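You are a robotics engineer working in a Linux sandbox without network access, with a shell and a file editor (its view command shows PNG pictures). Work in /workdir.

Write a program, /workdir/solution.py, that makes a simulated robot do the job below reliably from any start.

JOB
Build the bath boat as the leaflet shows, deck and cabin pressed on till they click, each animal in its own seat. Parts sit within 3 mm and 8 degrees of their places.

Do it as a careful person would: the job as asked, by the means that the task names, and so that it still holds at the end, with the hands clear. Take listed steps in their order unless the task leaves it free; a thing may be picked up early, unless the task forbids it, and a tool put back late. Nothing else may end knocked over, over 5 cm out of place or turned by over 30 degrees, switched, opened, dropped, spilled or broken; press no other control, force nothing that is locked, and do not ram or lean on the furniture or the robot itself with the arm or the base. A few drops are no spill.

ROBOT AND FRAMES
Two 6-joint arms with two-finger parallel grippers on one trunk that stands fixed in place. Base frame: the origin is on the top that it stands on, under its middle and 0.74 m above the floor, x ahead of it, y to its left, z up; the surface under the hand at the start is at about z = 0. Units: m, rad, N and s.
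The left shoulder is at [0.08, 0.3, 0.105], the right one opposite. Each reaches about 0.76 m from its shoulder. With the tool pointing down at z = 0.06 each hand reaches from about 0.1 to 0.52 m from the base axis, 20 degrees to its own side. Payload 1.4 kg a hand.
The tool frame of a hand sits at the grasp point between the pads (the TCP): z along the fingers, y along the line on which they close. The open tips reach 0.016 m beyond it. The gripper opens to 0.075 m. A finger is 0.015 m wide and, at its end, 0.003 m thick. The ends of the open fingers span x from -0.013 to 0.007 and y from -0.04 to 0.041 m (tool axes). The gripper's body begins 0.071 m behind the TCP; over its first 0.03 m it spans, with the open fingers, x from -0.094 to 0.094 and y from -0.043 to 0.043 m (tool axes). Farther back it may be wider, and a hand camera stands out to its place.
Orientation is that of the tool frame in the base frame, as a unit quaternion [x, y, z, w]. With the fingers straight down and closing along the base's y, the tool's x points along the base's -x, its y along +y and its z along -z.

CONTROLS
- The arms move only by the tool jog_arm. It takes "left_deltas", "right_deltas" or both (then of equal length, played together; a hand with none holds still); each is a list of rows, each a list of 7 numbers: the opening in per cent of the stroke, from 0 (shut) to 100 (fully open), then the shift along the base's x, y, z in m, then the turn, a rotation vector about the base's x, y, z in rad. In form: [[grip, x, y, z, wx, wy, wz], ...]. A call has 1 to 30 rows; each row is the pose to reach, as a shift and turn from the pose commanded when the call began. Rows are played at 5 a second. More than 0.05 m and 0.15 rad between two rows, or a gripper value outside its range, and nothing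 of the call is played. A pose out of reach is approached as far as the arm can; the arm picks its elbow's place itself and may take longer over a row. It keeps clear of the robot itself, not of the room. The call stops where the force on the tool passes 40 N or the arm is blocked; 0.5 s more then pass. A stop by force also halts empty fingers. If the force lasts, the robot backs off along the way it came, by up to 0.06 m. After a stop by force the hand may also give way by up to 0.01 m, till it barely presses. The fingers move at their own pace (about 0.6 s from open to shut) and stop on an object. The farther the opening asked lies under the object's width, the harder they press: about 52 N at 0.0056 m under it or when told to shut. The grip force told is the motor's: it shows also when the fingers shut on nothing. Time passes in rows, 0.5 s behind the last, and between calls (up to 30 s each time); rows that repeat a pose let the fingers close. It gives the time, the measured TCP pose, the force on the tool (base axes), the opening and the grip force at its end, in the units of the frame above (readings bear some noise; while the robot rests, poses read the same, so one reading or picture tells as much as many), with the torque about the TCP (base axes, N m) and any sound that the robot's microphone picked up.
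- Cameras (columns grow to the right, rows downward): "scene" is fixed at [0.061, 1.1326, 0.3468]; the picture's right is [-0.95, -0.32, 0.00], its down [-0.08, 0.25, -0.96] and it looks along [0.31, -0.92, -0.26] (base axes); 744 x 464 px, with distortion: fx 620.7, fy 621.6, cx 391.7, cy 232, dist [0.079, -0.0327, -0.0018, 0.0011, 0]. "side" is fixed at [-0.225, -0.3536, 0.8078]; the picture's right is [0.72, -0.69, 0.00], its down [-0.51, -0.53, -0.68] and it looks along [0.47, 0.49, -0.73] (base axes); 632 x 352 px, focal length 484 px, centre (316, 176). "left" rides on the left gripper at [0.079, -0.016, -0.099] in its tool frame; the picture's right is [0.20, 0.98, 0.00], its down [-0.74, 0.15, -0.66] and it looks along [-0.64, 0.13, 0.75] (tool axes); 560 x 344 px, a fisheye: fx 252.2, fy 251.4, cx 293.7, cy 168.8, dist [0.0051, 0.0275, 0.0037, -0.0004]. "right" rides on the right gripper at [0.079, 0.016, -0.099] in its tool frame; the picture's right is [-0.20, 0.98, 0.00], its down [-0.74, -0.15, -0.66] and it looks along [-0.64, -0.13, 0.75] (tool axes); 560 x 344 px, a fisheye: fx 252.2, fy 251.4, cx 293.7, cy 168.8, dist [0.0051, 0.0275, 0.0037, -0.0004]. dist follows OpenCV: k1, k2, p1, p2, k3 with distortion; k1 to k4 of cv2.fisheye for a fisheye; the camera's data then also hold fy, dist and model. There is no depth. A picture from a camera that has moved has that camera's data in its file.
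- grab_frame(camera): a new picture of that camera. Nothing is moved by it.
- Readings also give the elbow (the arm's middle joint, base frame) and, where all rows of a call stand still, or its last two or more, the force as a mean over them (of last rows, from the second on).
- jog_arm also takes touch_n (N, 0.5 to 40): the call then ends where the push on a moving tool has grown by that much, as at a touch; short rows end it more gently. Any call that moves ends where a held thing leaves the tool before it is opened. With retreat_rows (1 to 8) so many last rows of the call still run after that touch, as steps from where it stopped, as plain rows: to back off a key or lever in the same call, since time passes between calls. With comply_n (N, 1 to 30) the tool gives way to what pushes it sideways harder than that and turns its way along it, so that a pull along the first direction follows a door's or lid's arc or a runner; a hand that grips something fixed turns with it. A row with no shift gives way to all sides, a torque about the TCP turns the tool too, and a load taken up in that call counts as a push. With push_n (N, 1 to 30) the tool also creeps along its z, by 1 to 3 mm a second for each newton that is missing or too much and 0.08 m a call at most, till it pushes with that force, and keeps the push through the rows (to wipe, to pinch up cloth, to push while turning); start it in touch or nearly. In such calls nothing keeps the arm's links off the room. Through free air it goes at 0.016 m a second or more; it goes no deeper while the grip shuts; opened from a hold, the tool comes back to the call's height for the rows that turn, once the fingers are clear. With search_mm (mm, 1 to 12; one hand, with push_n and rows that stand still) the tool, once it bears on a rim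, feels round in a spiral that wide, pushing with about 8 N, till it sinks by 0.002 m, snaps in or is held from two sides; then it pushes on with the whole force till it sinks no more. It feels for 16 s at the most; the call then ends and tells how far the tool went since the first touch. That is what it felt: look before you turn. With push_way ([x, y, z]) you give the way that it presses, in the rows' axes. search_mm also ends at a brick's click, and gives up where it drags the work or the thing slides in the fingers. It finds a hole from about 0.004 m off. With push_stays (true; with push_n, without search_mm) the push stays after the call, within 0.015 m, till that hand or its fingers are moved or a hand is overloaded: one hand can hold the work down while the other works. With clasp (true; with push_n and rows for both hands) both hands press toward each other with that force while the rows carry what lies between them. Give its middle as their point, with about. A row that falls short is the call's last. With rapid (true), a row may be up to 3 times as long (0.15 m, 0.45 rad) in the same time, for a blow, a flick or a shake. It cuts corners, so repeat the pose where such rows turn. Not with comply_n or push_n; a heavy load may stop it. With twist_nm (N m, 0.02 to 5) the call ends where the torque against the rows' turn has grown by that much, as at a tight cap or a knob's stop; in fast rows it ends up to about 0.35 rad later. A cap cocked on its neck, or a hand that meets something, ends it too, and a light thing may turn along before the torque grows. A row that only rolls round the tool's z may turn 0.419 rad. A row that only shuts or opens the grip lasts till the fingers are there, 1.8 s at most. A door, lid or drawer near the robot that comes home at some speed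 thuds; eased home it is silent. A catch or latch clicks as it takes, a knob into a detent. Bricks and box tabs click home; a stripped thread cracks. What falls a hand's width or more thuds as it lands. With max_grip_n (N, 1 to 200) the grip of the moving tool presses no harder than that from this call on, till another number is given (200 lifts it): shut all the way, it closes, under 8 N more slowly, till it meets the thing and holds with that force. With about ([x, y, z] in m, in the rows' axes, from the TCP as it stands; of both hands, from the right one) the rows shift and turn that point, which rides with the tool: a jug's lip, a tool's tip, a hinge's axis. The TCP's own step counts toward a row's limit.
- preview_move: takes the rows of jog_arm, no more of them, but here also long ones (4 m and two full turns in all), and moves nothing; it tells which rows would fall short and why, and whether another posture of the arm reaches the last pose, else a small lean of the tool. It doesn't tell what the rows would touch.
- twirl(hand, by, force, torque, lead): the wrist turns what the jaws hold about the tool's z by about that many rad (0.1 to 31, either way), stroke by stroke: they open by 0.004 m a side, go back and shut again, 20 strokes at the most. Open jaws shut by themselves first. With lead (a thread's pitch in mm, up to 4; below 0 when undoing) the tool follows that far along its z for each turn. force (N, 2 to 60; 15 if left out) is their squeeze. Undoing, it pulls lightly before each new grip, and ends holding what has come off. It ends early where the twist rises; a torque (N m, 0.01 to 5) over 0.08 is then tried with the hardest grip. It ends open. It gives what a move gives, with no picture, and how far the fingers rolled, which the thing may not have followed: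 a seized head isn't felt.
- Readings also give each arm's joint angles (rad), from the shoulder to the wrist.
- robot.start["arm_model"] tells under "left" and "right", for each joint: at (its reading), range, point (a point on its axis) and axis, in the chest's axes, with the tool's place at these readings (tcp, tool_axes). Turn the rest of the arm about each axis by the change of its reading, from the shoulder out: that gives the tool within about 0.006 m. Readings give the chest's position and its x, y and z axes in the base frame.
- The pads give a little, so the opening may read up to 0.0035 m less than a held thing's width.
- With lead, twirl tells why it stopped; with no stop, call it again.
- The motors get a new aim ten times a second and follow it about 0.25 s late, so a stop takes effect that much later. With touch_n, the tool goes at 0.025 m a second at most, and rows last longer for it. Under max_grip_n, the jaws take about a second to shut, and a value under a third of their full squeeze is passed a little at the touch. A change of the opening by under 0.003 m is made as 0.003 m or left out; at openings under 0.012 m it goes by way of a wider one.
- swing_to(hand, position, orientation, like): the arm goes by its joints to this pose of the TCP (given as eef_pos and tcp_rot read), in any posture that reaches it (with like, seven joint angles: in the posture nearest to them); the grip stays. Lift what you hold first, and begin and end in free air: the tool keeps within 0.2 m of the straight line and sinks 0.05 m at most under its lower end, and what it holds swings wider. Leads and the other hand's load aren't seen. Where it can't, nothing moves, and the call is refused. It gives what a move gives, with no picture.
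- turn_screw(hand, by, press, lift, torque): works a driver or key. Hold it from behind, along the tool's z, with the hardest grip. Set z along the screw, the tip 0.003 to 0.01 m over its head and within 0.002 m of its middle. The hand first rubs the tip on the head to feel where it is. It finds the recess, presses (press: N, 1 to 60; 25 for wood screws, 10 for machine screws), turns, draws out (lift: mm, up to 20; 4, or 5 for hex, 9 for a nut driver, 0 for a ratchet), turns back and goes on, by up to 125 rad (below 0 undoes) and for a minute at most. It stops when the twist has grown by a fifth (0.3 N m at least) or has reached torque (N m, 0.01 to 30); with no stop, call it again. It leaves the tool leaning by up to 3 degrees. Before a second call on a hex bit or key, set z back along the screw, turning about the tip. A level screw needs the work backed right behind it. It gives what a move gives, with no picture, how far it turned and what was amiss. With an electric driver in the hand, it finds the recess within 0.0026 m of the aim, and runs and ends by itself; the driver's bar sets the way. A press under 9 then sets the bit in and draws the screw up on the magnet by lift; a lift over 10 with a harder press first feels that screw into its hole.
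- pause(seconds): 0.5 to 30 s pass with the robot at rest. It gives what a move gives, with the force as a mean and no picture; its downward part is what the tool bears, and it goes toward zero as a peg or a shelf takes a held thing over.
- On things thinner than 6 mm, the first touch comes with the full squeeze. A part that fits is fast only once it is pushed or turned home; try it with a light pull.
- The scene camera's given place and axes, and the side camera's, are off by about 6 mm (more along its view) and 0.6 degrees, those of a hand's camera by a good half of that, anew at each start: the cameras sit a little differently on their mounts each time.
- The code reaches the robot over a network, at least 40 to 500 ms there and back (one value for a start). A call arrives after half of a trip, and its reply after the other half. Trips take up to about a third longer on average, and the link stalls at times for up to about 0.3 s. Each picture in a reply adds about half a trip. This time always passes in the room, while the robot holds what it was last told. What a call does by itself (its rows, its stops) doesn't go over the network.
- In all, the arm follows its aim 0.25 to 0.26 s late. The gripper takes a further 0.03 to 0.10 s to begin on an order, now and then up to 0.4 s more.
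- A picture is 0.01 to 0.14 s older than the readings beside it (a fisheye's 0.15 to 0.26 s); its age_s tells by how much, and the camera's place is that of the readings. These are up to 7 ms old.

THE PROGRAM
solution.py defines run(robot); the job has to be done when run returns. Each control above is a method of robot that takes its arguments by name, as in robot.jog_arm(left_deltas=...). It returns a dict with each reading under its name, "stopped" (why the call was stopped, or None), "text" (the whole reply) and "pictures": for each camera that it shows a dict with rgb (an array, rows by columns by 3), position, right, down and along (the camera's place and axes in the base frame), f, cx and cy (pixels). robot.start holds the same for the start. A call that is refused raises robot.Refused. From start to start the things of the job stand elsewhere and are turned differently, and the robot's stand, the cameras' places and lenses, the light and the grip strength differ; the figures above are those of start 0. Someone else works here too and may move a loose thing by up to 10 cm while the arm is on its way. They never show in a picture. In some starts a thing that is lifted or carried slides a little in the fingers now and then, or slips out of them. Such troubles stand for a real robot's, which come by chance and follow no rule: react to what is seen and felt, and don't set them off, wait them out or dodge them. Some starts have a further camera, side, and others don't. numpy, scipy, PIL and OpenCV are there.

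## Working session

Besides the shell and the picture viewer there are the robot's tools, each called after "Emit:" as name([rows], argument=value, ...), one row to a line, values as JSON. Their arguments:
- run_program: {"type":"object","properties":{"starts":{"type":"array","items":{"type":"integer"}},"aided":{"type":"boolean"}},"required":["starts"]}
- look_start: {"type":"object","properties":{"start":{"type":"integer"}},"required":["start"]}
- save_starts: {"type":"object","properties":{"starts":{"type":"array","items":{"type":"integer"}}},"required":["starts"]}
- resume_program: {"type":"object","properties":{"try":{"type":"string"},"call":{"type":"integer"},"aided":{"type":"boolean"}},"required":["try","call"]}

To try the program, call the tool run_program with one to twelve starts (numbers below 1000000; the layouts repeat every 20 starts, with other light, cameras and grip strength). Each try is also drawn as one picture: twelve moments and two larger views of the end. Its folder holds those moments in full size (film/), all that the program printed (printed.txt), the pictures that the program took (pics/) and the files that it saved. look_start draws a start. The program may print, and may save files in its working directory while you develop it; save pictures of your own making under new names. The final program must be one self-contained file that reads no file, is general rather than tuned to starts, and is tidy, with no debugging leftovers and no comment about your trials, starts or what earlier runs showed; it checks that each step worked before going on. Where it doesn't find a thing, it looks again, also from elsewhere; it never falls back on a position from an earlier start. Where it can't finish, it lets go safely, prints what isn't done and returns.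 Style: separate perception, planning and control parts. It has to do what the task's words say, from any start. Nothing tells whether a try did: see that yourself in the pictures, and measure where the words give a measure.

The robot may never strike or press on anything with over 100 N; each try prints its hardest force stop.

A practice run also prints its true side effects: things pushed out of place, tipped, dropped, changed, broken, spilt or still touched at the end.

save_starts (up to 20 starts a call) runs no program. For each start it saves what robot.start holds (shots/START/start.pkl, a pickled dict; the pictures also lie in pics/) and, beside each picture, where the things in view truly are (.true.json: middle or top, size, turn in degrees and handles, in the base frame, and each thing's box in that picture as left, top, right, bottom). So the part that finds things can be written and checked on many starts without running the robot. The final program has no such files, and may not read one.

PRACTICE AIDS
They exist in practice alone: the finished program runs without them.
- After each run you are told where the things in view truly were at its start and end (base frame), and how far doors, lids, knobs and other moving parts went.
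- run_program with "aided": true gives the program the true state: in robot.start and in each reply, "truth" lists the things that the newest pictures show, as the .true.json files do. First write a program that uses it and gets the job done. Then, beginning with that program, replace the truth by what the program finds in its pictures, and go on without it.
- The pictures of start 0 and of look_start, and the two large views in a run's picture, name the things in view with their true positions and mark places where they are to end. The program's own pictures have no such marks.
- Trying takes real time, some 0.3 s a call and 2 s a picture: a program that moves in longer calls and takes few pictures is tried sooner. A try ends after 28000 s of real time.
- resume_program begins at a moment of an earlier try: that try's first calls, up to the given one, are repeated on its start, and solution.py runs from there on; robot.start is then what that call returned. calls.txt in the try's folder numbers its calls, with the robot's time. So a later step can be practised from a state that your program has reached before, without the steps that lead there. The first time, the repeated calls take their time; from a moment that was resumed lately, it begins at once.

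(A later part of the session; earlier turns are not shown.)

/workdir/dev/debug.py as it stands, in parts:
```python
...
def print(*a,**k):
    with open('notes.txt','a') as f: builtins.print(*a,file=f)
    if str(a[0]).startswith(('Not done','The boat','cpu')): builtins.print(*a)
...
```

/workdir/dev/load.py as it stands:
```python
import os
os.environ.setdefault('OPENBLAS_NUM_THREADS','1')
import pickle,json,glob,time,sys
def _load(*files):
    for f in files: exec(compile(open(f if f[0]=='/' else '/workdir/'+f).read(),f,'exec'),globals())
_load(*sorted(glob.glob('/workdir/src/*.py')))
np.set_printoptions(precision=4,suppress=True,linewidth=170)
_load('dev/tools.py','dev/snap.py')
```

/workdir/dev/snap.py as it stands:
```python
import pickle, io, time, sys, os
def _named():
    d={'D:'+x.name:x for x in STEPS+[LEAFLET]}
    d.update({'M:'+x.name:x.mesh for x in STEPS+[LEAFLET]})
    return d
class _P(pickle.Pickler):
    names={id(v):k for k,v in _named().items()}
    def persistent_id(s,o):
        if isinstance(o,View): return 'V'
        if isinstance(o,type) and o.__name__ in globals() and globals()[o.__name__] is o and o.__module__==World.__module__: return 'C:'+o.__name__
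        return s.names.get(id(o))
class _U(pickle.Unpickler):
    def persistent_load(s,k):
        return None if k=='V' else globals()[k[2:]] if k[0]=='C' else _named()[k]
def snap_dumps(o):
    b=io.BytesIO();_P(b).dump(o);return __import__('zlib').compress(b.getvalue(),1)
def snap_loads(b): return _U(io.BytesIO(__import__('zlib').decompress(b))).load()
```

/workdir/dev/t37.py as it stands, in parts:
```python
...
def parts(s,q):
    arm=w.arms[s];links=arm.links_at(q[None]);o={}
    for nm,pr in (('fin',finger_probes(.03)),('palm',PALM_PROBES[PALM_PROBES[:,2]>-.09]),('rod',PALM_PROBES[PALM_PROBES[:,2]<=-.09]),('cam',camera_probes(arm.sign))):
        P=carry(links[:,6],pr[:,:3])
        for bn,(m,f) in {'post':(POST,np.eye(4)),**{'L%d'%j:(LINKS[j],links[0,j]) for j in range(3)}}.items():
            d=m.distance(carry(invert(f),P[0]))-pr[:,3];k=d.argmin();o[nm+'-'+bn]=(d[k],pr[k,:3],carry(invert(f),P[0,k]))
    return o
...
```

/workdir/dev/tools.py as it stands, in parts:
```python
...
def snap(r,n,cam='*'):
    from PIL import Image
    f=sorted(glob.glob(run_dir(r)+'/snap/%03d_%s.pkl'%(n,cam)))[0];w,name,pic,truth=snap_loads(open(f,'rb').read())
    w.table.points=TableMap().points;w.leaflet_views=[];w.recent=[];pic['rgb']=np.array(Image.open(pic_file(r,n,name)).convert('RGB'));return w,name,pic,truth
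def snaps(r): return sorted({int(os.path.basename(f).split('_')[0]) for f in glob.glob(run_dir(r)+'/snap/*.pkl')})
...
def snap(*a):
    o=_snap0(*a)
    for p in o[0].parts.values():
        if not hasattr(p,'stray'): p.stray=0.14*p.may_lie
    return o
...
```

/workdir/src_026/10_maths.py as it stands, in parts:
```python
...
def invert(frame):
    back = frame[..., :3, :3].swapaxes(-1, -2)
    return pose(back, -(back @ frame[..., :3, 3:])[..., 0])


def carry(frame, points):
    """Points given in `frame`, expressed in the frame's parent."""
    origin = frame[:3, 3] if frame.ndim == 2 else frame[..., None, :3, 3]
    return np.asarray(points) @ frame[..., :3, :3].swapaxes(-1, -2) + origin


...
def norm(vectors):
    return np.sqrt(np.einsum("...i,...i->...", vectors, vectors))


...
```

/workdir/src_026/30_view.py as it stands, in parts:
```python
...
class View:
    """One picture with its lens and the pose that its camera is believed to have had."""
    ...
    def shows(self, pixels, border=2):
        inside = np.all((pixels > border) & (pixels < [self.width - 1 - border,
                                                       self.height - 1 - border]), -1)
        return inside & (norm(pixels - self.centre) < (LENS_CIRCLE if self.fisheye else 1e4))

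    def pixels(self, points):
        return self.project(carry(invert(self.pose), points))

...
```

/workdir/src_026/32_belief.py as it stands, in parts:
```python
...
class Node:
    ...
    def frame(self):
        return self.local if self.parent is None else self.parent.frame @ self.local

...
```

```bash
cd /workdir/dev; grep -v -e overrun -e rivals ../runs/030_start170/notes.txt | tail -n +121 | head -60; python3 - <<'E'
from load import *
r='030_start170'
for n in snaps(r):
    w,cam,pic,truth=snap(r,n)
    t=[x for x in truth if 'ballast' in x['name']]
    p=w.parts['ballast']
    if cam!='scene':
        v=View(pic)
        c=np.array([0.31,-0.722,0.006])
        px=v.pixels(c); 
        d=carry(invert(v.pose),c)
        if d[2]>0 and v.shows(px): print(n,cam,px.round(),norm(d).round(2),'found',p.found,'stray',round(p.stray,2),(p.frame[:3,3]*1000).round())
E
```

```text
    #222 l t612 3.5s fits:dec5,roo5
    #225 r t622 1.4s fits:dec4,hul3,whe5
    #227 r t628 4.9s fits:dec4,whe5,hoo7,lea4
    #229 l t637 0.1s fits:
    #231 r t643 0.2s fits:lio7,gir5,hoo6,fun5,mas7
    #233 r t648 0.1s fits:
    #235 l t652 0.1s fits:
    #238 l t660 2.3s fits:lea4
    #241 l t668 4.1s fits:hul4,whe5,cab5,hoo6,fox5,lio6,gir3,lif5,fun6,mas4
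    #243 r t676 0.1s fits:gir5,mas8
    #246 r t683 1.3s fits:hoo6,lea7
    #249 r t691 6.4s fits:hul3,whe4,lea7
    #252 r t704 3.4s fits:lea5,bal5 NEW ballast
    berth 14.2 878 [10.5 10.7 11.4]
    == ballast None None
    #254 r t716 0.3s fits:whe4,bal4,fox8,lea4
At the ballast: no grasp is in reach.
    mishap 
Not done: ballast, wheel, deck, hood, cabin, roof, aft funnel, fore funnel, mast, lifebuoy, lion, giraffe, fox
cpu 220.684981995 calls 261Traceback (most recent call last):
  File "<stdin>", line 5, in <module>
TypeError: 'NoneType' object is not iterable
```

```bash
cd /workdir; cat src/52_skills.py
```

```text
# ======================================================================================
# Control: looking, picking and placing
# ======================================================================================


class Worker:
    """The skills of the two hands, each checked by their cameras."""

    def __init__(self, robot):
        self.world = World(robot.start)
        self.driver, self.scout = Driver(robot, self.world), Scout(self.world)
        for name, picture in sorted(robot.start["pictures"].items(), key=lambda item: item[0] in SIDES):
            self.scout.take_in(self.world.observe(name, picture))

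    def look(self, arm):
        look = self.driver.look(arm.side)
        self.scout.take_in(look)
        return look

    def sight(self, arm, thing, surely=False):
        """Look, and tell whether some of a thing is seen. That it is gone is a setback."""
        seen = any(other.root is thing.root for other in self.look(arm).fits)
        if not thing.root.found or surely and not seen:
            self.scout.renew(thing.frame[:3, 3])
            raise Setback(f"the {thing.name} isn't seen where it was")
        return seen

    def visit(self, views):
        """Take a picture from the best of the views that can be got to."""
        for _, arm, joints in views[:6]:
            if self.driver.travel(arm, joints, SAFE_HEIGHT):
                if arm.width < STROKE / 2:
                    self.driver.set_fingers(arm, STROKE)
                return self.look(arm)
        return None

    def survey(self, wanted, most=30):
        """Look over the table until the wanted parts are found or nothing is left to see."""
        for _ in range(most):
            if all(part.found for part in wanted):
                return
            views = self.scout.next_views()
            if not views or views[0][0] < 4 or self.visit(views) is None:
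                return

    def examine(self, parts):
        """Take a picture of some parts from a new side."""
        points = np.array([carry(part.frame, part.mesh.middle) for part in parts])
        return self.visit(self.scout.views_of(points, np.ones(len(points))))

    def park(self, arm, other_links):
        """Fold an arm where it leaves room for the other one."""
        self._go_to_any(arm, waiting_postures(self.world, arm, other_links)[:40:5], SAFE_HEIGHT)

    def _go_to_any(self, arm, postures, floor):
        for joints in postures:
            if self.driver.travel(arm, joints, floor):
                return

    def make_way(self, arm, other_links):
        room = Room(self.world, arm, arm.width, without=self.world.things)
        room.avoid(other_links)
        if np.min(arm.sign * arm.links[3:, 1, 3]) < 0.2 or room.clearance(arm.joints[None])[0] < 0.02:
            self.park(arm, other_links)

    def reach(self, arm, tool, floor):
        goal = arm.joints_for(tool)
        if np.isnan(goal).any():
            raise Setback("a pose is out of reach")
        self.make_way(self.world.other(arm), arm.links_at(goal))
        if not self.driver.travel(arm, goal, floor):
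            raise Setback(f"the {arm.side} arm finds no way", 0.5)

    def withdraw(self, arm):
        """Get some room: lift a load straight up, or draw empty fingers back."""
        way = UP if arm.held else -arm.frame[:3, 2]
        distance = Room.as_it_is(self.world, arm).way_out(arm.frame, way, LIFT)
        if distance > 0:
            self.driver.glide(arm, shift(*way * distance) @ arm.frame)
        if arm.held is None:
            self._get_clear(arm)

    def _get_clear(self, arm):
        """Where a straight line ends at the arm's reach, go on until the fingers are free to move."""
        postures = np.r_[[arm.joints], detours(arm.joints, arm.joints, 200)]
        gaps = np.min([Room(self.world, arm, width).clearance(postures) for width in (0, arm.width, STROKE)], 0)
        if gaps[0] < AMPLE:
            ways = norm((postures - arm.joints) * JOINT_PACE) - 10 * gaps.clip(max=LIFT)
            self._go_to_any(arm, postures[np.argsort(ways)[:3]], 0)

    def open_hand(self, arm, width):
        """Set the empty fingers, and make sure that nothing gets between them."""
        self.driver.set_fingers(arm, width)
        if arm.width > width + 4 * MM:
            self.driver.set_fingers(arm, STROKE)
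            raise Setback("something is between the fingers")

    def pick(self, hop):
        part, arm, driver, grasps = hop.part, hop.arm, self.driver, grasps_of(hop.part.design)
        depth, width, planned = grasps.depths[hop.pick], grasps.widths[hop.pick], part.frame

        def tool(back=0.0):
            return backed(part.frame @ grasps.tools[hop.pick], back)

        self.open_hand(arm, width + PICK_SLACK)
        self.reach(arm, tool(depth + 2 * STANDOFF), TALLEST_PART + 0.01)
        self.sight(arm, part)
        for back in (depth + STANDOFF, 0, 0, 0):
            moved = difference(part.frame, planned)
            if norm(moved[:3]) > 0.02 or norm(moved[3:]) > 0.35:
                raise Setback(f"the {part.name} lies otherwise than planned for")
            driver.approach(arm, tool(max(back, depth) + STANDOFF), tool(back), max(depth + 3 * MM - back, 0))
            self.sight(arm, part, surely=back > 0)
            error = np.abs(difference(tool(), arm.frame).reshape(2, 3) @ arm.frame[:3, :3])
            note("pick error", show6(error.ravel()))
            if np.all(error < [(2 * MM, 2.5 * MM, 1.7 * MM), (3 * DEG,) * 3]):
                break
        if norm(error[0]) > 4 * MM:
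            raise Setback(f"the fingers don't get to the {part.name}")
        driver.set_fingers(arm, 0)
        note("width", arm.width, width)
        if not -4.5 * MM < arm.width - width < 2 * MM:
            part.loosen(part.play(5, 10))
            driver.set_fingers(arm, width + PICK_SLACK)
            raise Setback(f"the fingers missed the {part.name}")
        self.world.table.known = np.r_[self.world.table.known, part.footprint]
        self._take_hold(arm, part, grasps.pinch_of(hop.pick), grasps.tools[hop.pick])
        self.withdraw(arm)
        self.look(arm)
        note("in hand", show6(difference(invert(part.local), grasps.tools[hop.pick])))

    @staticmethod
    def _take_hold(arm, part, pinch, grasp):
        """Let a part ride on a hand whose pads have centred it and squared its faces."""
        point, closing = carry(part.frame, np.array(pinch.at) * MM), arm.frame[:3, 1]
        about_point = lever(arm.frame[:3, :3], part.frame[:3, 3] - point)
        part.loosen(about_point @ spread((0.4, 3, 0.3), (1.5, 0.7, 3)) @ about_point.T)
        part.taken_from = part.frame
        part.hand_to(arm, 0)
        part.touched, arm.held, arm.grip = False, part, arm.width
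        skew = np.cross(part.frame[:3, :3] @ grasp[:3, 1], closing)
        axes = [unit(np.cross(part.frame[:3, 2], closing))] + [part.frame[:3, 2]] * (pinch.ways != ANY_WAY)
        part.constrain(arm, np.array([np.r_[closing, np.cross(point - part.frame[:3, 3], closing)]]
                                     + [np.r_[0, 0, 0, axis] for axis in axes]),
                       np.r_[closing @ (arm.frame[:3, 3] - point), np.array(axes) @ skew],
                       [0.3 * MM] + [1.2 * DEG] * len(axes))

    def let_go(self, arm, parent):
        """Open as widely as there is room, and draw back."""
        part, arm.held = arm.held, None
        part.hand_to(parent, spread((0.6, 0.6, 1.2), 1.5))
        for slack in (PICK_SLACK, 0.008, RELEASE_SLACK):
            width = np.clip(arm.grip + slack + 1 * MM, 0.013, STROKE)
            if Room(self.world, arm, width, without=[part]).clearance(arm.joints[None])[0] > 2.5 * MM:
                break
        self.driver.set_fingers(arm, width)
        self.withdraw(arm)

    def put_down(self, hop):
        part, arm, driver, grasps = hop.part, hop.arm, self.driver, grasps_of(hop.part.design)
        site = hop.site @ grasps.tools[hop.place] @ invert(grasps.tools[hop.pick])

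        def tool(height):
            return raised(site, height) @ invert(part.local)

        self.reach(arm, tool(2 * LIFT), 0)
        self.look(arm)
        driver.approach(arm, tool(2 * LIFT), tool(LIFT))
        driver.approach(arm, tool(LIFT), tool(0), learn=False)
        for height in np.array([-2.5, -5, -7.5, -10]) * MM:
            driver.carry_on(arm, tool(height + 2.5 * MM), tool(height))
            note("put", show6(difference(part.frame, site)), driver.push_on(arm))
            if part.frame[2, 3] - site[2, 3] > height + 1.5 * MM:
                break
        else:
            raise Setback(f"nothing bears the {part.name}")
        driver.relax(arm)
        self.let_go(arm, None)
        if part.upright:
            part.lay(1, 2)
        else:
            part.loosen(spread(2, 4))
        self.sight(arm, part)


class Seating:
    """Gets a held part into its seat: lines it up by sight, and tries again where it meets a rim."""

    TRIES = 10

    def __init__(self, worker, hop):
        part = hop.part
        self.worker, self.world, self.driver = worker, worker.world, worker.driver
        self.part, self.arm, self.entry = part, hop.arm, part.design.entry * MM
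        self.base = self.world.parts[part.design.base]
        self.boat, tools = self.base.root, grasps_of(part.design).tools
        self.turn = tools[hop.place] @ invert(tools[hop.pick])
        self.aside = np.zeros(2)  # a deliberate offset, to feel for the way in
        room = Room(self.world, self.arm, self.arm.width, (part.mesh, part.local), self.world.arms.values())
        self.clear = self.entry + np.clip(room.way_out(self.tool(self.entry), UP, 6 * MM), 6 * MM, None)

    def tool(self, height):
        """The tool pose at which the part is that high over its seat."""
        return seat_of(self.world, self.part) @ shift(*self.aside, height) @ self.turn @ invert(self.part.local)

    def offset(self):
        return difference(invert(seat_of(self.world, self.part)) @ self.part.frame, shift(*self.aside) @ self.turn)

    def carry_out(self):
        worker, arm, planned = self.worker, self.arm, self.boat.frame
        self._find_boat()
        if norm(difference(self.boat.frame, planned) * [1, 1, 1, 0.1, 0.1, 0.1]) > 0.02:
            raise Setback("the boat has moved")
        self.driver.approach(arm, self.tool(self.clear + LIFT), self.tool(self.clear))
        for attempt in range(self.TRIES):
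            self.aside = max(attempt - 2, 0) ** 0.5 * 0.6 * MM * rot_z(2.4 * attempt)[:2, 0]
            self._line_up()
            if self._enter() and self._go_home():
                return self._leave()
            worker.withdraw(arm)
            self.boat.lay(0.5, 0.5)
            if attempt % 4 == 1:
                worker.examine([self.part])
        raise Setback(f"the {self.part.name} doesn't go in")

    def _find_boat(self):
        """Come over the seat with the boat seen anew, from the side if the load hides it."""
        over = self.tool(self.clear + LIFT)
        self.worker.reach(self.arm, over, 0)
        if self.worker.sight(self.arm, self.boat):
            return
        for side in BOTH:
            joints = self.arm.joints_for(shift(*self.boat.frame[:3, :3] @ (0, 0.05 * side, 0.02)) @ over)
            if self.driver.travel(self.arm, joints, 0) and self.worker.sight(self.arm, self.boat):
                return self.worker.reach(self.arm, self.tool(self.clear + LIFT), 0)
        self.worker.sight(self.arm, self.boat, surely=True)

    def _approach(self, height, learn):
        self.driver.approach(self.arm, self.tool(self.clear + LIFT), self.tool(height), self.clear - height, learn)

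    def _line_up(self):
        self.worker.sight(self.arm, self.boat)
        for _ in range(4):
            self._approach(self.entry + 3 * MM, learn=True)
            self.worker.sight(self.arm, self.boat)
            note("hover", show6(self.offset() - np.eye(6)[2] * self.entry), show6(np.sqrt(np.diag(self.world.belief.doubt(self.part.jacobian_against(self.base))))))
            if norm(self.offset()[:2]) < 0.9 * MM and norm(self.offset()[3:]) < 1.2 * DEG:
                return

    def _enter(self):
        """Lower the part a little way in, and tell whether it went."""
        self.boat.touched, self.driver.heard = True, ""
        self._approach(self.entry - 1 * MM, learn=False)
        self.driver.carry_on(self.arm, self.tool(self.entry - 1 * MM), self.tool(self.entry - 5 * MM))
        self.worker.sight(self.arm, self.boat)
        note("enter", show6(self.offset() - np.eye(6)[2] * self.entry), self.driver.push_on(self.arm))
        sunk = self.entry - self.offset()[2]
        return sunk > (1.3 if self.entry < 6 * MM else 2.2) * MM and norm(self.offset()[:2]) < 4 * MM

    def _go_home(self):
        """Lower the part to its seat; press one that has a catch until it is heard to click."""
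        self.driver.carry_on(self.arm, self.tool(self.entry - 5 * MM), self.tool(-2 * MM))
        note("home", show6(self.offset()), self.driver.push_on(self.arm), self.driver.heard)
        if not self.part.design.clicks:
            return True
        for force in (8, 13, 18, 23, 28, 32):
            self.driver.press(self.arm, carry(self.arm.frame, (0, 0, FINGER_TIP - 2 * MM)), force)
            note("press", force, show6(self.offset()), self.driver.reply[self.arm.side + "_mean force"], self.driver.reply[self.arm.side + "_wrist_torque"], self.driver.heard)
            if any(sound in self.driver.heard for sound in ("snap", "click")):
                return True
        self.driver.relax(self.arm)
        return False

    def _leave(self):
        self.driver.relax(self.arm)
        dragged = norm(self.offset()[:2]) / MM
        self.boat.lay(dragged / 2, dragged / 2)
        if self.part.design.turns != ROUND:
            self.part.rename_turn(invert(self.turn))
        self.worker.let_go(self.arm, self.base)
        self.boat.lay(0.7, 0.5)
```

```bash
cd /workdir/dev; python3 - <<'E'
from load import *
import load;load.note=lambda *a:0
r='030_start170'
for n in snaps(r):
    w,cam,pic,truth=snap(r,n)
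    p=w.parts['ballast']
    if cam!='scene':
        v=View(pic)
        c=np.array([0.31,-0.722,0.006])
        px=v.pixels(c); 
        d=carry(invert(v.pose),c)
        vis=d[2]>0 and v.shows(px)
        if vis or p.found: print(n,cam,vis and px.round(),norm(d).round(2),'found',p.found,'stray',round(p.stray,2),(p.frame[:3,3]*1000).round(),p.frame[:3,2].round(2))
E
cat ../runs/030_start170/printed.txt | tail -30
```

```text
3 left [320. 312.] 0.87 found False stray 0.0 [0. 0. 0.] [0. 0. 1.]
6 right [366. 306.] 0.5 found False stray 0.0 [0. 0. 0.] [0. 0. 1.]
11 right [98. 85.] 0.42 found True stray 0.0 [226. 172.  -0.] [0. 0. 1.]
14 left False 1.02 found True stray 0.0 [226. 172.  -0.] [0. 0. 1.]
16 right False 0.51 found True stray 0.0 [225. 173.  -0.] [ 0. -0.  1.]
19 right False 0.21 found True stray 0.0 [225. 173.  -0.] [ 0. -0.  1.]
24 right False 0.4 found True stray 0.0 [224. 173.  -0.] [ 0. -0.  1.]
26 right False 0.39 found True stray 0.0 [224. 172.  -0.] [ 0. -0.  1.]
28 right False 0.39 found True stray 0.0 [224. 172.  -0.] [ 0. -0.  1.]
31 right False 0.39 found True stray 0.0 [224. 172.  -0.] [ 0. -0.  1.]
33 right False 0.67 found True stray 0.0 [224. 172.  -0.] [ 0. -0.  1.]
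40 right False 0.67 found True stray 0.0 [224. 171.  -0.] [ 0. -0.  1.]
43 right False 0.75 found True stray 0.0 [224. 171.  -0.] [ 0. -0.  1.]
45 right False 0.76 found True stray 0.0 [224. 172.  -0.] [ 0. -0.  1.]
47 right False 0.76 found True stray 0.0 [225. 172.  -0.] [ 0. -0.  1.]
57 left False 0.9 found True stray 0.0 [225. 172.   0.] [ 0. -0.  1.]
59 left False 0.9 found True stray 0.0 [225. 181.  -0.] [-0. -0.  1.]
61 left False 0.9 found True stray 0.0 [224. 182.  -0.] [-0. -0.  1.]
64 left False 0.9 found True stray 0.0 [224. 182.  -0.] [-0. -0.  1.]
76 left [292. 269.] 0.79 found False stray 0.17 [224. 182.  -0.] [-0. -0.  1.]
86 right [  9. 156.] 0.55 found False stray 0.21 [224. 182.  -0.] [-0. -0.  1.]
107 right [233. 339.] 0.73 found False stray 0.29 [224. 182.  -0.] [-0. -0.  1.]
109 right [385.  82.] 0.28 found False stray 0.3 [224. 182.  -0.] [-0. -0.  1.]
122 left [466. 209.] 0.78 found False stray 0.35 [224. 182.  -0.] [-0. -0.  1.]
134 right [128. 219.] 0.48 found False stray 0.4 [224. 182.  -0.] [-0. -0.  1.]
138 right [89. 52.] 0.34 found False stray 0.42 [224. 182.  -0.] [-0. -0.  1.]
152 right [  5. 210.] 0.74 found False stray 0.47 [224. 182.  -0.] [-0. -0.  1.]
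161 left False 0.78 found True stray 0.49 [552. -64.   1.] [-0.59 -0.11  0.8 ]
163 left False 0.77 found True stray 0.49 [552. -65.   1.] [-0.59 -0.11  0.8 ]
165 left False 0.77 found True stray 0.49 [552. -65.   1.] [-0.59 -0.11  0.8 ]
168 left False 0.77 found True stray 0.49 [552. -65.   1.] [-0.59 -0.11  0.8 ]
170 left False 0.89 found True stray 0.49 [552. -65.   1.] [-0.59 -0.11  0.8 ]
177 left False 0.89 found True stray 0.49 [552. -64.   1.] [-0.59 -0.11  0.8 ]
179 left [315. 298.] 0.85 found True stray 0.49 [552. -64.   1.] [-0.59 -0.11  0.8 ]
183 left [ 87. 137.] 0.84 found True stray 0.49 [552. -68.   3.] [-0.6   0.19  0.77]
195 left False 0.65 found True stray 0.17 [542. -68.  -1.] [-0.13  0.13  0.98]
197 left False 0.63 found True stray 0.17 [552. -69.  -0.] [-0.42  0.07  0.91]
199 left False 0.63 found True stray 0.17 [551. -69.   1.] [-0.44  0.06  0.9 ]
201 left False 0.63 found True stray 0.17 [551. -69.   1.] [-0.44  0.06  0.9 ]
209 left [289. 313.] 0.83 found False stray 0.15 [551. -69.   1.] [-0.44  0.06  0.9 ]
211 left [215. 238.] 0.94 found False stray 0.16 [551. -69.   1.] [-0.44  0.06  0.9 ]
216 right [138. 244.] 0.47 found False stray 0.18 [552. -69.   1.] [-0.44  0.06  0.9 ]
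231 right [356. 134.] 0.3 found False stray 0.25 [552. -68.   1.] [-0.44  0.06  0.9 ]
241 left [465. 239.] 0.81 found False stray 0.29 [552. -68.   1.] [-0.44  0.06  0.9 ]
243 right [416.  79.] 0.26 found False stray 0.3 [552. -68.   1.] [-0.44  0.06  0.9 ]
254 right False 0.76 found True stray 0.34 [545. -75.  15.] [-0.65  0.56  0.52]
Not done: ballast, wheel, deck, hood, cabin, roof, aft funnel, fore funnel, mast, lifebuoy, lion, giraffe, fox
cpu 220.684981995 calls 261
```

```bash
cd /workdir; cat src/34_fit.py; sed -n 1,200p src/30_view.py
```

```text
# ======================================================================================
# Perception: fitting a model to a picture
# ======================================================================================

RANDOM = np.random.default_rng(0)


class Backdrop:
    """What the bodies that are already known hide or account for in a view."""

    STRIDE = 3

    def __init__(self, view, bodies):
        self.view, self.bodies = view, []
        columns, rows = (np.arange(1, n + 1, self.STRIDE) for n in (view.width, view.height))
        self.pixels = np.minimum(np.stack(np.meshgrid(columns, rows), -1),
                                 (view.width - 1, view.height - 1))
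        self.sight_lines = view.rays(self.pixels)
        self.depth = np.where(view.shows(self.pixels), np.inf, 0)
        self.taken = np.zeros(self.depth.shape, bool)
        self.add(bodies)

    @property
    def rays(self):
        return self.sight_lines @ self.view.pose[:3, :3].T

    def add(self, bodies, bare=True):
        """Bodies that may not be bare account only for the pixels that have their colours."""
        depth, paint, _ = (a.reshape(self.depth.shape) for a in cast_scene(
            bodies, self.view.pose[:3, 3], self.rays.reshape(-1, 3)))
        self.depth, self.bodies = np.minimum(self.depth, depth), self.bodies + bodies
        self.taken |= np.isfinite(depth) & bare
        for each in np.unique(paint[np.isfinite(depth)]):
            alike = self.view.gains(each, self.pixels) > 0
            self.taken |= ndimage.binary_dilation(paint == each, iterations=2) & alike

    def locate(self, points):
        """For points in the camera's frame: pixel, cell, and whether nothing hides them."""
        pixels = np.clip(self.view.project(points) + 0.5, 0, self.pixels[-1, -1]).astype(np.intp)
        cell = pixels[..., 1] // self.STRIDE, pixels[..., 0] // self.STRIDE
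        return pixels, cell, (self.depth[cell] > norm(points) - 4 * MM) & (points[..., 2] > 0)

    def shows(self, points):
        return self.locate(carry(invert(self.view.pose), points))[2]

    def table_votes(self, points):
        """1 for each point that shows the table's colour, -1 for another, 0 if it is hidden."""
        pixels, cell, shown = self.locate(carry(invert(self.view.pose), points))
        return np.sign(self.view.gains(TABLE, pixels)) * (shown & ~self.taken[cell])

    def scores(self, mesh, frames, unseen=0.0):
        """How many more pixels speak for each pose of a mesh than against it."""
        in_camera = invert(self.view.pose) @ frames
        points, paints, area = mesh.looks_from(invert(in_camera)[:, :3, 3])
        points = carry(in_camera, points)
        pixels, cell, shown = self.locate(points)
        gain = self.view.gains(paints, pixels)
        gain = np.where(self.taken[cell], np.minimum(gain, 0), gain)
        area = area[:, None] * (self.view.focal[0] / np.maximum(norm(points), 0.02)) ** 2
        own = np.mean((np.where(shown, gain, unseen) * area)[:, :INNER_POINTS], 1)
        spill = np.mean((np.where(shown, np.maximum(gain, 0), 0) * area)[:, INNER_POINTS:], 1)
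        return own - 0.8 * spill


def anneal(score, starts, noise, rounds=9, crowd=160, settle=np.asarray):
    """Climb from poses to the best-scoring ones, by random steps that shrink."""
    frames, scores = starts, score(starts)
    for scale in 0.68 ** np.arange(rounds):
        best = np.argsort(-scores)[:max(3, round(24 * scale))]
        frames, scores = frames[best], scores[best]
        steps = scale * RANDOM.standard_normal((crowd, 6)) * (RANDOM.random((crowd, 6)) < 0.7)
        tried = settle(nudge(frames[np.arange(crowd) % len(frames)], steps @ noise))
        frames, scores = np.concatenate([frames, tried]), np.r_[scores, score(tried)]
    return frames[np.argmax(scores)], scores.max()


def sighting(view, others, mesh, frame):
    """A mesh's sample points in a view: pixels, paints, which of them show, and its size in pixels."""
    eye = view.pose[:3, 3]
    points, paints, area = mesh.looks_from(carry(invert(frame), eye))
    points = carry(frame, points)
    pixels, distance = view.pixels(points), norm(points - eye)
    shown = view.shows(pixels)
    if shown.any():
        _, met, owner = cast_scene([(mesh, frame)] + others, eye, unit(points - eye))
        shown[:INNER_POINTS] &= owner[:INNER_POINTS] == 0
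        shown[INNER_POINTS:] &= owner[INNER_POINTS:] < 0
        paints = np.where(owner == 0, met, paints)
    size = area * np.mean((shown * (view.focal[0] / np.maximum(distance, 0.02)) ** 2)[:INNER_POINTS])
    return (pixels + 0.5).astype(np.intp), paints, shown, size


def blur(view, mesh, frame, prior):
    """A view's scale (px/m) at a mesh, and by how many pixels the mesh's outline may be off."""
    scale = view.focal[0] / max(norm(carry(frame, mesh.middle) - view.pose[:3, 3]), 0.1)
    return scale, scale * math.sqrt(np.trace(prior[:3, :3]) / 2 + np.trace(prior[3:, 3:]) * mesh.radius ** 2 / 3)


def align(view, others, bodies, prior):
    """The common move, within the prior of the first, that lays bodies on their colours in a view."""
    backdrop, start = Backdrop(view, others), bodies[0][1]
    sharpness, noise = np.linalg.inv(prior + spread(0.2, 0.1)), root(prior)
    sizes = [sighting(view, [], *body)[3] + 100 for body in bodies]

    def score(frames):
        steps, moves = difference(frames, start), frames @ invert(start)
        return (sum(backdrop.scores(mesh, moves @ frame) / size for (mesh, frame), size in zip(bodies, sizes))
                - 0.01 * np.sum(steps @ sharpness * steps, 1))

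    starts = nudge(start, 1.4 * RANDOM.standard_normal((500, 6)) @ noise)
    return anneal(score, starts, 0.6 * noise)[0] @ invert(start)


class Fit:
    """The pose at which a view shows a mesh, given a prior pose and covariance and other bodies."""

    def __init__(self, view, others, mesh, frame, prior, guess=None, reaches=None):
        self.view, self.others, self.mesh, self.start, self.prior = view, others, mesh, frame, prior
        self.frame = frame if guess is None else guess
        self.scale, off = blur(view, mesh, frame, prior)
        if guess is None and off > 3:
            self.frame = align(view, others, [(mesh, frame)], prior) @ frame
        for reach in reaches or ((5, 3, 2) if off > 1.5 else (3.5, 2)):
            self._follow_edges(reach)
        self._judge()

    def _follow_edges(self, reach):
        edges = Edges(self.view, self.others + [(self.mesh, self.frame)], len(self.others), reach)
        to_camera, axes = invert(self.view.pose), self.view.pose[:3, :3]
        error = math.hypot(0.3, 0.15 * MM * self.scale)
        for tolerance in np.geomspace(0.6 * reach, 0.7, 5):
            residuals, weights, slopes, _ = edges.pull(to_camera @ self.frame, tolerance)
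            slopes = slopes @ axes.T
            rows = np.c_[slopes, np.cross(edges.points @ self.frame[:3, :3].T, slopes)]
            weights = weights / (1 + weights.sum() / 60) / error ** 2
            self.information = rows.T * weights @ rows
            self.pull = (rows.T @ (weights * residuals)
                         + self.information @ difference(self.frame, self.start))
            self.step = self.prior @ np.linalg.solve(np.eye(6) + self.information @ self.prior, self.pull)
            self.frame = nudge(self.start, self.step)
        self.edges = edges
        self.outline, self.support = 4 * edges.weights.sum(), edges.support(to_camera @ self.frame)

    def _judge(self):
        pixels, paints, shown, self.size = sighting(self.view, self.others, self.mesh, self.frame)
        self.shown = shown[:INNER_POINTS].mean()
        inner, outer = (np.flatnonzero(shown & ((np.arange(len(shown)) < INNER_POINTS) == on))
                        for on in (True, False))
        self.fill = self.view.gains(paints[inner], pixels[inner]).sum() / max(len(inner), 1)
        self.on_table = (np.sum(self.view.gains(TABLE, pixels[outer]) > 0) + 1) / (len(outer) + 1)
        self.merit = self.size * (self.fill + self.support - 0.5)
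        self.surprise = self.step @ np.linalg.solve(self.prior + spread(0.1, 0.05), self.step)

    @property
    def good(self):
        """Whether the mesh is there. Clear edges make up for colours that a shadow has dulled."""
        return self.support > 0.28 and self.fill > 0.1 - 3 * (self.support - 0.28) and self.surprise < 30

    @property
    def plain(self):
        """Whether the mesh should be plain to see, were it there."""
        return self.shown > 0.6 and self.size > 250 and self.scale * MM > 0.55

    @property
    def weight(self):
        """How much this sighting counts towards believing in a thing."""
        return (min(self.scale * MM / 0.7, 1.3) * self.shown * np.clip(5 * self.support - 1.2, 0, 1.2)
                * np.clip(2.5 * self.on_table - 1, 0.2, 1))

    def painted(self):
        """The sum, over all pixels that the mesh covers, of how well they match its paints."""
        corners = self.view.pixels(carry(self.frame, self.mesh.corners))
        low, high = corners.min(0).astype(int), corners.max(0).astype(int) + 2
        stride = max(1, round(math.sqrt(np.prod(high - low)) / 60))
        pixels = np.mgrid[low[0]:high[0]:stride, low[1]:high[1]:stride].reshape(2, -1).T
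        pixels = pixels[self.view.shows(pixels)]
        _, paint, owner = cast_scene([(self.mesh, self.frame)] + self.others, self.view.pose[:3, 3],
                                     self.view.rays(pixels) @ self.view.pose[:3, :3].T)
        return self.view.gains(paint[owner == 0], pixels[owner == 0]).sum() * stride ** 2

    def evidence(self, prior):
        """The log likelihood, but for a constant, of what was seen under another prior."""
        information, pull = self.measurement()
        mixed = np.eye(6) + information @ prior
        return (pull @ prior @ np.linalg.solve(mixed, pull) - np.linalg.slogdet(mixed)[1]) / 2

    def measurement(self):
        """Information and pull, no surer than the models are exact."""
        floor = spread(0.12, 0.15 * MM / self.mesh.radius / DEG + 0.04)
        if self.mesh is LEAFLET.mesh:
            floor = spread(25, 4)
        elif self.mesh.mirrors:
            floor = 9 * floor + 6 * np.linalg.inv(self.information + np.linalg.inv(spread(5, 10)))
        trust = np.clip((self.support - 0.2) / 0.25, 0.2, 1) ** 2 / max(self.surprise / 10, 1)
        damping = trust * np.linalg.inv(np.eye(6) + self.information @ floor)
        return damping @ self.information, damping @ self.pull

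# ======================================================================================
# Perception: pictures, colours and edges
# ======================================================================================


def colour_features(colour):
    """Two chromaticities and the log brightness of colours given relative to the table's."""
    total = colour.sum(-1) + 0.06
    return np.stack([(colour[..., 0] - colour[..., 1]) / total,
                     (colour[..., 2] - colour[..., 1]) / total, np.log(total / 3)], -1)


def colour_misfit(features, paint):
    """Squared Mahalanobis distance of colour features from a paint."""
    gap = features - PAINT_MEAN[paint]
    return np.einsum("...i,...ij,...j->...", gap, PAINT_SHARPNESS[paint], gap)


def paint_gains(features):
    """For each paint, how much a colour speaks for it (up to 1) or for something else (to -1)."""
    f = features.reshape(-1, 3).T.astype(np.float32)
    terms = np.r_[(f[:, None] * f).reshape(9, -1), f, np.ones_like(f[:1])]
    towards = np.einsum("pij,pj->pi", PAINT_SHARPNESS, PAINT_MEAN)
    factors = np.c_[PAINT_SHARPNESS.reshape(-1, 9), -2 * towards, np.sum(towards * PAINT_MEAN, 1)]
    tail = 1 / (1 + factors.astype(np.float32) @ terms / 5)
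    height = np.sqrt(np.linalg.det(PAINT_SHARPNESS))[:, None].astype(np.float32)
    density = height * np.square(np.square(tail))
    other = density[TABLE] + ANY_COLOUR
    gains = (density - other) / (density + other)
    gains[TABLE] = (density[TABLE] - ANY_COLOUR) / other
    return gains.reshape(-1, *features.shape[:-1])


class View:
    """One picture with its lens and the pose that its camera is believed to have had."""

    def __init__(self, picture):
        self.rgb = np.asarray(picture["rgb"], np.float32)
        self.height, self.width = self.rgb.shape[:2]
        self.fisheye = picture.get("model") == "fisheye"
        self.focal = np.array([picture["f"], picture.get("fy", picture["f"])], float)
        self.centre = np.array([picture["cx"], picture["cy"]], float)
        self.bend = np.array(picture.get("dist", np.zeros(5)), float)
        axes = np.array([picture["right"], picture["down"], picture["along"]], float).T
        self.pose = pose(Rotation.from_matrix(axes).as_matrix(), picture["position"])
        self.colour = self.rgb / 128

    def _gains(self):
        features = colour_features(cv2.GaussianBlur(self.colour, (3, 3), 0.6))
        gains = paint_gains(features)
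        detail = np.abs(features - cv2.GaussianBlur(features, (0, 0), 3)) @ np.float32([3, 3, 1]) > 0.17
        busy = cv2.GaussianBlur(detail.astype(np.float32), (0, 0), 8)
        gains[PRINT] = np.minimum(np.clip(12 * busy - 1, -1, 1), -gains[TABLE])
        gains[MIRROR] = np.clip(-0.1 - features[..., 2], -0.2, 0.3)
        gains[STEEL] = np.maximum(gains[STEEL], gains[TINGED] - 0.3)
        return gains

    def gains(self, paints, pixels):
        return self._gains[paints, pixels[..., 1], pixels[..., 0]]

    def project(self, points):
        """Pixels of points given in the camera's frame."""
        k = self.bend
        if self.fisheye:
            off_axis = norm(points[..., :2]) + 1e-12
            angle = np.arctan2(off_axis, points[..., 2])
            a2 = angle * angle
            scale = angle * (1 + a2 * (k[0] + a2 * (k[1] + a2 * (k[2] + a2 * k[3])))) / off_axis
            return points[..., :2] * scale[..., None] * self.focal + self.centre
        depth = np.maximum(points[..., 2], 0.8 * norm(points[..., :2]) + 1e-9)
        x, y = points[..., 0] / depth, points[..., 1] / depth
        r2 = x * x + y * y
        scale = 1 + r2 * (k[0] + r2 * (k[1] + r2 * k[4]))
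        flat = np.stack([x * scale + 2 * k[2] * x * y + k[3] * (r2 + 2 * x * x),
                         y * scale + 2 * k[3] * x * y + k[2] * (r2 + 2 * y * y)], -1)
        return flat * self.focal + self.centre

    def rays(self, pixels):
        """Unit rays through pixels, in the camera's frame."""
        flat = (np.asarray(pixels, float) - self.centre) / self.focal
        for _ in range(6):
            if self.fisheye:
                angle = norm(flat)[..., None]
                rays = np.concatenate([flat * np.sinc(angle / np.pi), np.cos(angle)], -1)
            else:
                rays = unit(np.concatenate([flat, np.ones_like(flat[..., :1])], -1))
            flat = flat + 0.85 * (pixels - self.project(rays)) / self.focal
        return rays

    def shows(self, pixels, border=2):
        inside = np.all((pixels > border) & (pixels < [self.width - 1 - border,
                                                       self.height - 1 - border]), -1)
        return inside & (norm(pixels - self.centre) < (LENS_CIRCLE if self.fisheye else 1e4))

    def pixels(self, points):
        return self.project(carry(invert(self.pose), points))

    def sample(self, pixels, image=None):
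        image = self.colour if image is None else image
        grid = pixels.reshape(-1, pixels.shape[-2], 2).astype(np.float32)
        values = cv2.remap(image, grid, None, cv2.INTER_LINEAR, borderMode=cv2.BORDER_REPLICATE)
        return values.reshape(pixels.shape[:-1] + image.shape[2:])


def cast_scene(bodies, eye, rays):
    """Distance, paint and index of the first of the (mesh, pose) bodies along each ray."""
    depth, paint = np.full(len(rays), np.inf), np.full(len(rays), TABLE)
    owner = np.full(len(rays), -1)
    for index, (mesh, frame) in enumerate(bodies):
        far, met = mesh.cast((eye - frame[:3, 3]) @ frame[:3, :3], rays @ frame[:3, :3])
        nearer = far < depth
        depth[nearer], paint[nearer], owner[nearer] = far[nearer], met[nearer], index
    return depth, paint, owner


class Edges:
    """The edges that one body should show in a view, and the likely matches of each."""

    def __init__(self, view, bodies, index, reach, most=500):
        mesh, frame = bodies[index]
        self.view = view
        in_camera = invert(view.pose) @ frame
        chosen = mesh.outline_samples(invert(in_camera)[:3, 3])
        points = carry(in_camera, mesh.edge_points[chosen])
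        pixels = view.project(points)
        along = view.project(points + mesh.edge_ways[chosen] @ in_camera[:3, :3].T) - pixels
        keep = np.flatnonzero(view.shows(pixels, 4) & (norm(along) > 0.3))
        thinning = max(len(keep) / most, 1)
        keep = keep[np.arange(0, len(keep) - 0.5, thinning).astype(int)]
        chosen, points, pixels, along = chosen[keep], points[keep], pixels[keep], along[keep]
        across = unit(along) @ [[0, 1], [-1, 0]]
        keep, paints = self._visible(bodies, index, points, pixels, across)
        self.chosen, self.pixels, self.across = chosen[keep], pixels[keep], across[keep]
        self.points, self.paints = mesh.edge_points[self.chosen], paints[keep]
        self.weights = np.minimum(norm(along[keep]) * thinning, 6) / 4
        self._match(reach)

    def _visible(self, bodies, index, points, pixels, across):
        beside = pixels[:, None] + across[:, None] * np.array([-0.7, 0.7, -2.5, 2.5])[:, None]
        rays = self.view.rays(beside.reshape(-1, 2)) @ self.view.pose[:3, :3].T
        depth, paint, owner = (a.reshape(-1, 4)
                               for a in cast_scene(bodies, self.view.pose[:3, 3], rays))
        distance = norm(points)[:, None]
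        behind, slack = depth - distance, 0.012 * distance + 0.5 * MM
        own = (owner == index) & (np.abs(behind) < 3 * slack)
        covered = (behind < -slack) & ((owner != index) | (behind < -3 * slack))
        flush = (paint[:, 0] == paint[:, 1]) & np.all(behind[:, :2] < -0.3 * slack, 1)
        keep = own[:, :2].any(1) & ~covered[:, :2].any(1) & ~flush
        keep &= ~np.any(covered[:, 2:] & (owner[:, 2:] != index), 1)
        return keep, paint[:, :2]

    def _match(self, reach):
        """Up to three candidate offsets across each edge, with their plausibility."""
        count = len(self.points)
        self.offsets, self.scores = np.zeros((count, 3)), np.zeros((count, 3))
        if count == 0:
            return
        steps = np.arange(-2 * math.ceil(reach) - 4, 2 * math.ceil(reach) + 5) / 2
        along = self.across @ [[0, 1], [-1, 0]]
        line = self.pixels[:, None] + self.across[:, None] * steps[:, None]
        profile = sum(self.view.sample(line + along[:, None] * k) for k in (-1.2, 0, 1.2)) / 3
        slope = norm(ndimage.correlate1d(profile, [-0.25, -0.5, -0.5, 0, 0.5, 0.5, 0.25], 1))
        below, peak, above = slope[:, 3:-5], slope[:, 4:-4], slope[:, 5:-3]
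        row, at = np.nonzero((peak > below) & (peak >= above) & (peak > 0.025))
        below, peak, above = below[row, at], peak[row, at], above[row, at]
        offset = steps[at + 4] + 0.25 * (above - below) / (2 * peak - below - above)
        seen = colour_features(np.stack([profile[row, at], profile[row, at + 8]], 1))
        paints = self.paints[row]
        likeness = 1 / (1 + colour_misfit(seen, paints) / 60)
        likeness = np.where(paints == TABLE, np.maximum(likeness, 0.5), likeness).prod(1)
        expected = (PAINT_MEAN[paints[:, 1]] - PAINT_MEAN[paints[:, 0]]) * [1, 1, 0.1]
        change = (seen[:, 1] - seen[:, 0]) * [1, 1, 0.1]
        agreement = np.sum(change * expected, 1) / (np.sum(expected ** 2, 1) + 1e-9)
        agreement = np.where(paints[:, 0] == paints[:, 1], 0.6, np.clip(1.6 * agreement, 0, 1))
        agreement = np.where(np.any(paints == MIRROR, 1), 0.7, agreement)
        score, offsets = np.zeros((2, count, len(steps)))
        score[row, at] = agreement ** 2 * likeness * peak ** 2 / (peak ** 2 + 0.08 ** 2)
        offsets[row, at] = offset
        best = np.argsort(-score * np.exp(-0.5 * (np.roll(steps, -4) / reach) ** 2), 1)[:, :3]
        self.offsets = np.take_along_axis(offsets, best, 1)
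        self.scores = np.take_along_axis(score, best, 1)

    def pull(self, in_camera, spread):
        """Residuals (px), their weights, and their gradients by each point in the camera."""
        points = carry(in_camera, self.points)
        probes = self.view.project(points[:, None] + np.r_[np.zeros((1, 3)), np.eye(3) * 1e-6])
        moved = np.sum((probes - self.pixels[:, None]) * self.across[:, None], 2)
        gaps = self.offsets - moved[:, :1]
        belief = self.scores * np.exp(-0.5 * (gaps / spread) ** 2)
        total = belief.sum(1)
        residuals = np.sum(belief * gaps, 1) / (total + 1e-12)
        weights = self.weights * total / (total + 0.08) * np.sqrt(self.scores.max(1))
        return residuals, weights, (moved[:, 1:] - moved[:, :1]) * 1e6, points

    def support(self, in_camera):
        """The share of the expected edges that the picture bears out."""
        return self.pull(in_camera, 0.8)[1].sum() / (self.weights.sum() + 1e-9)
```

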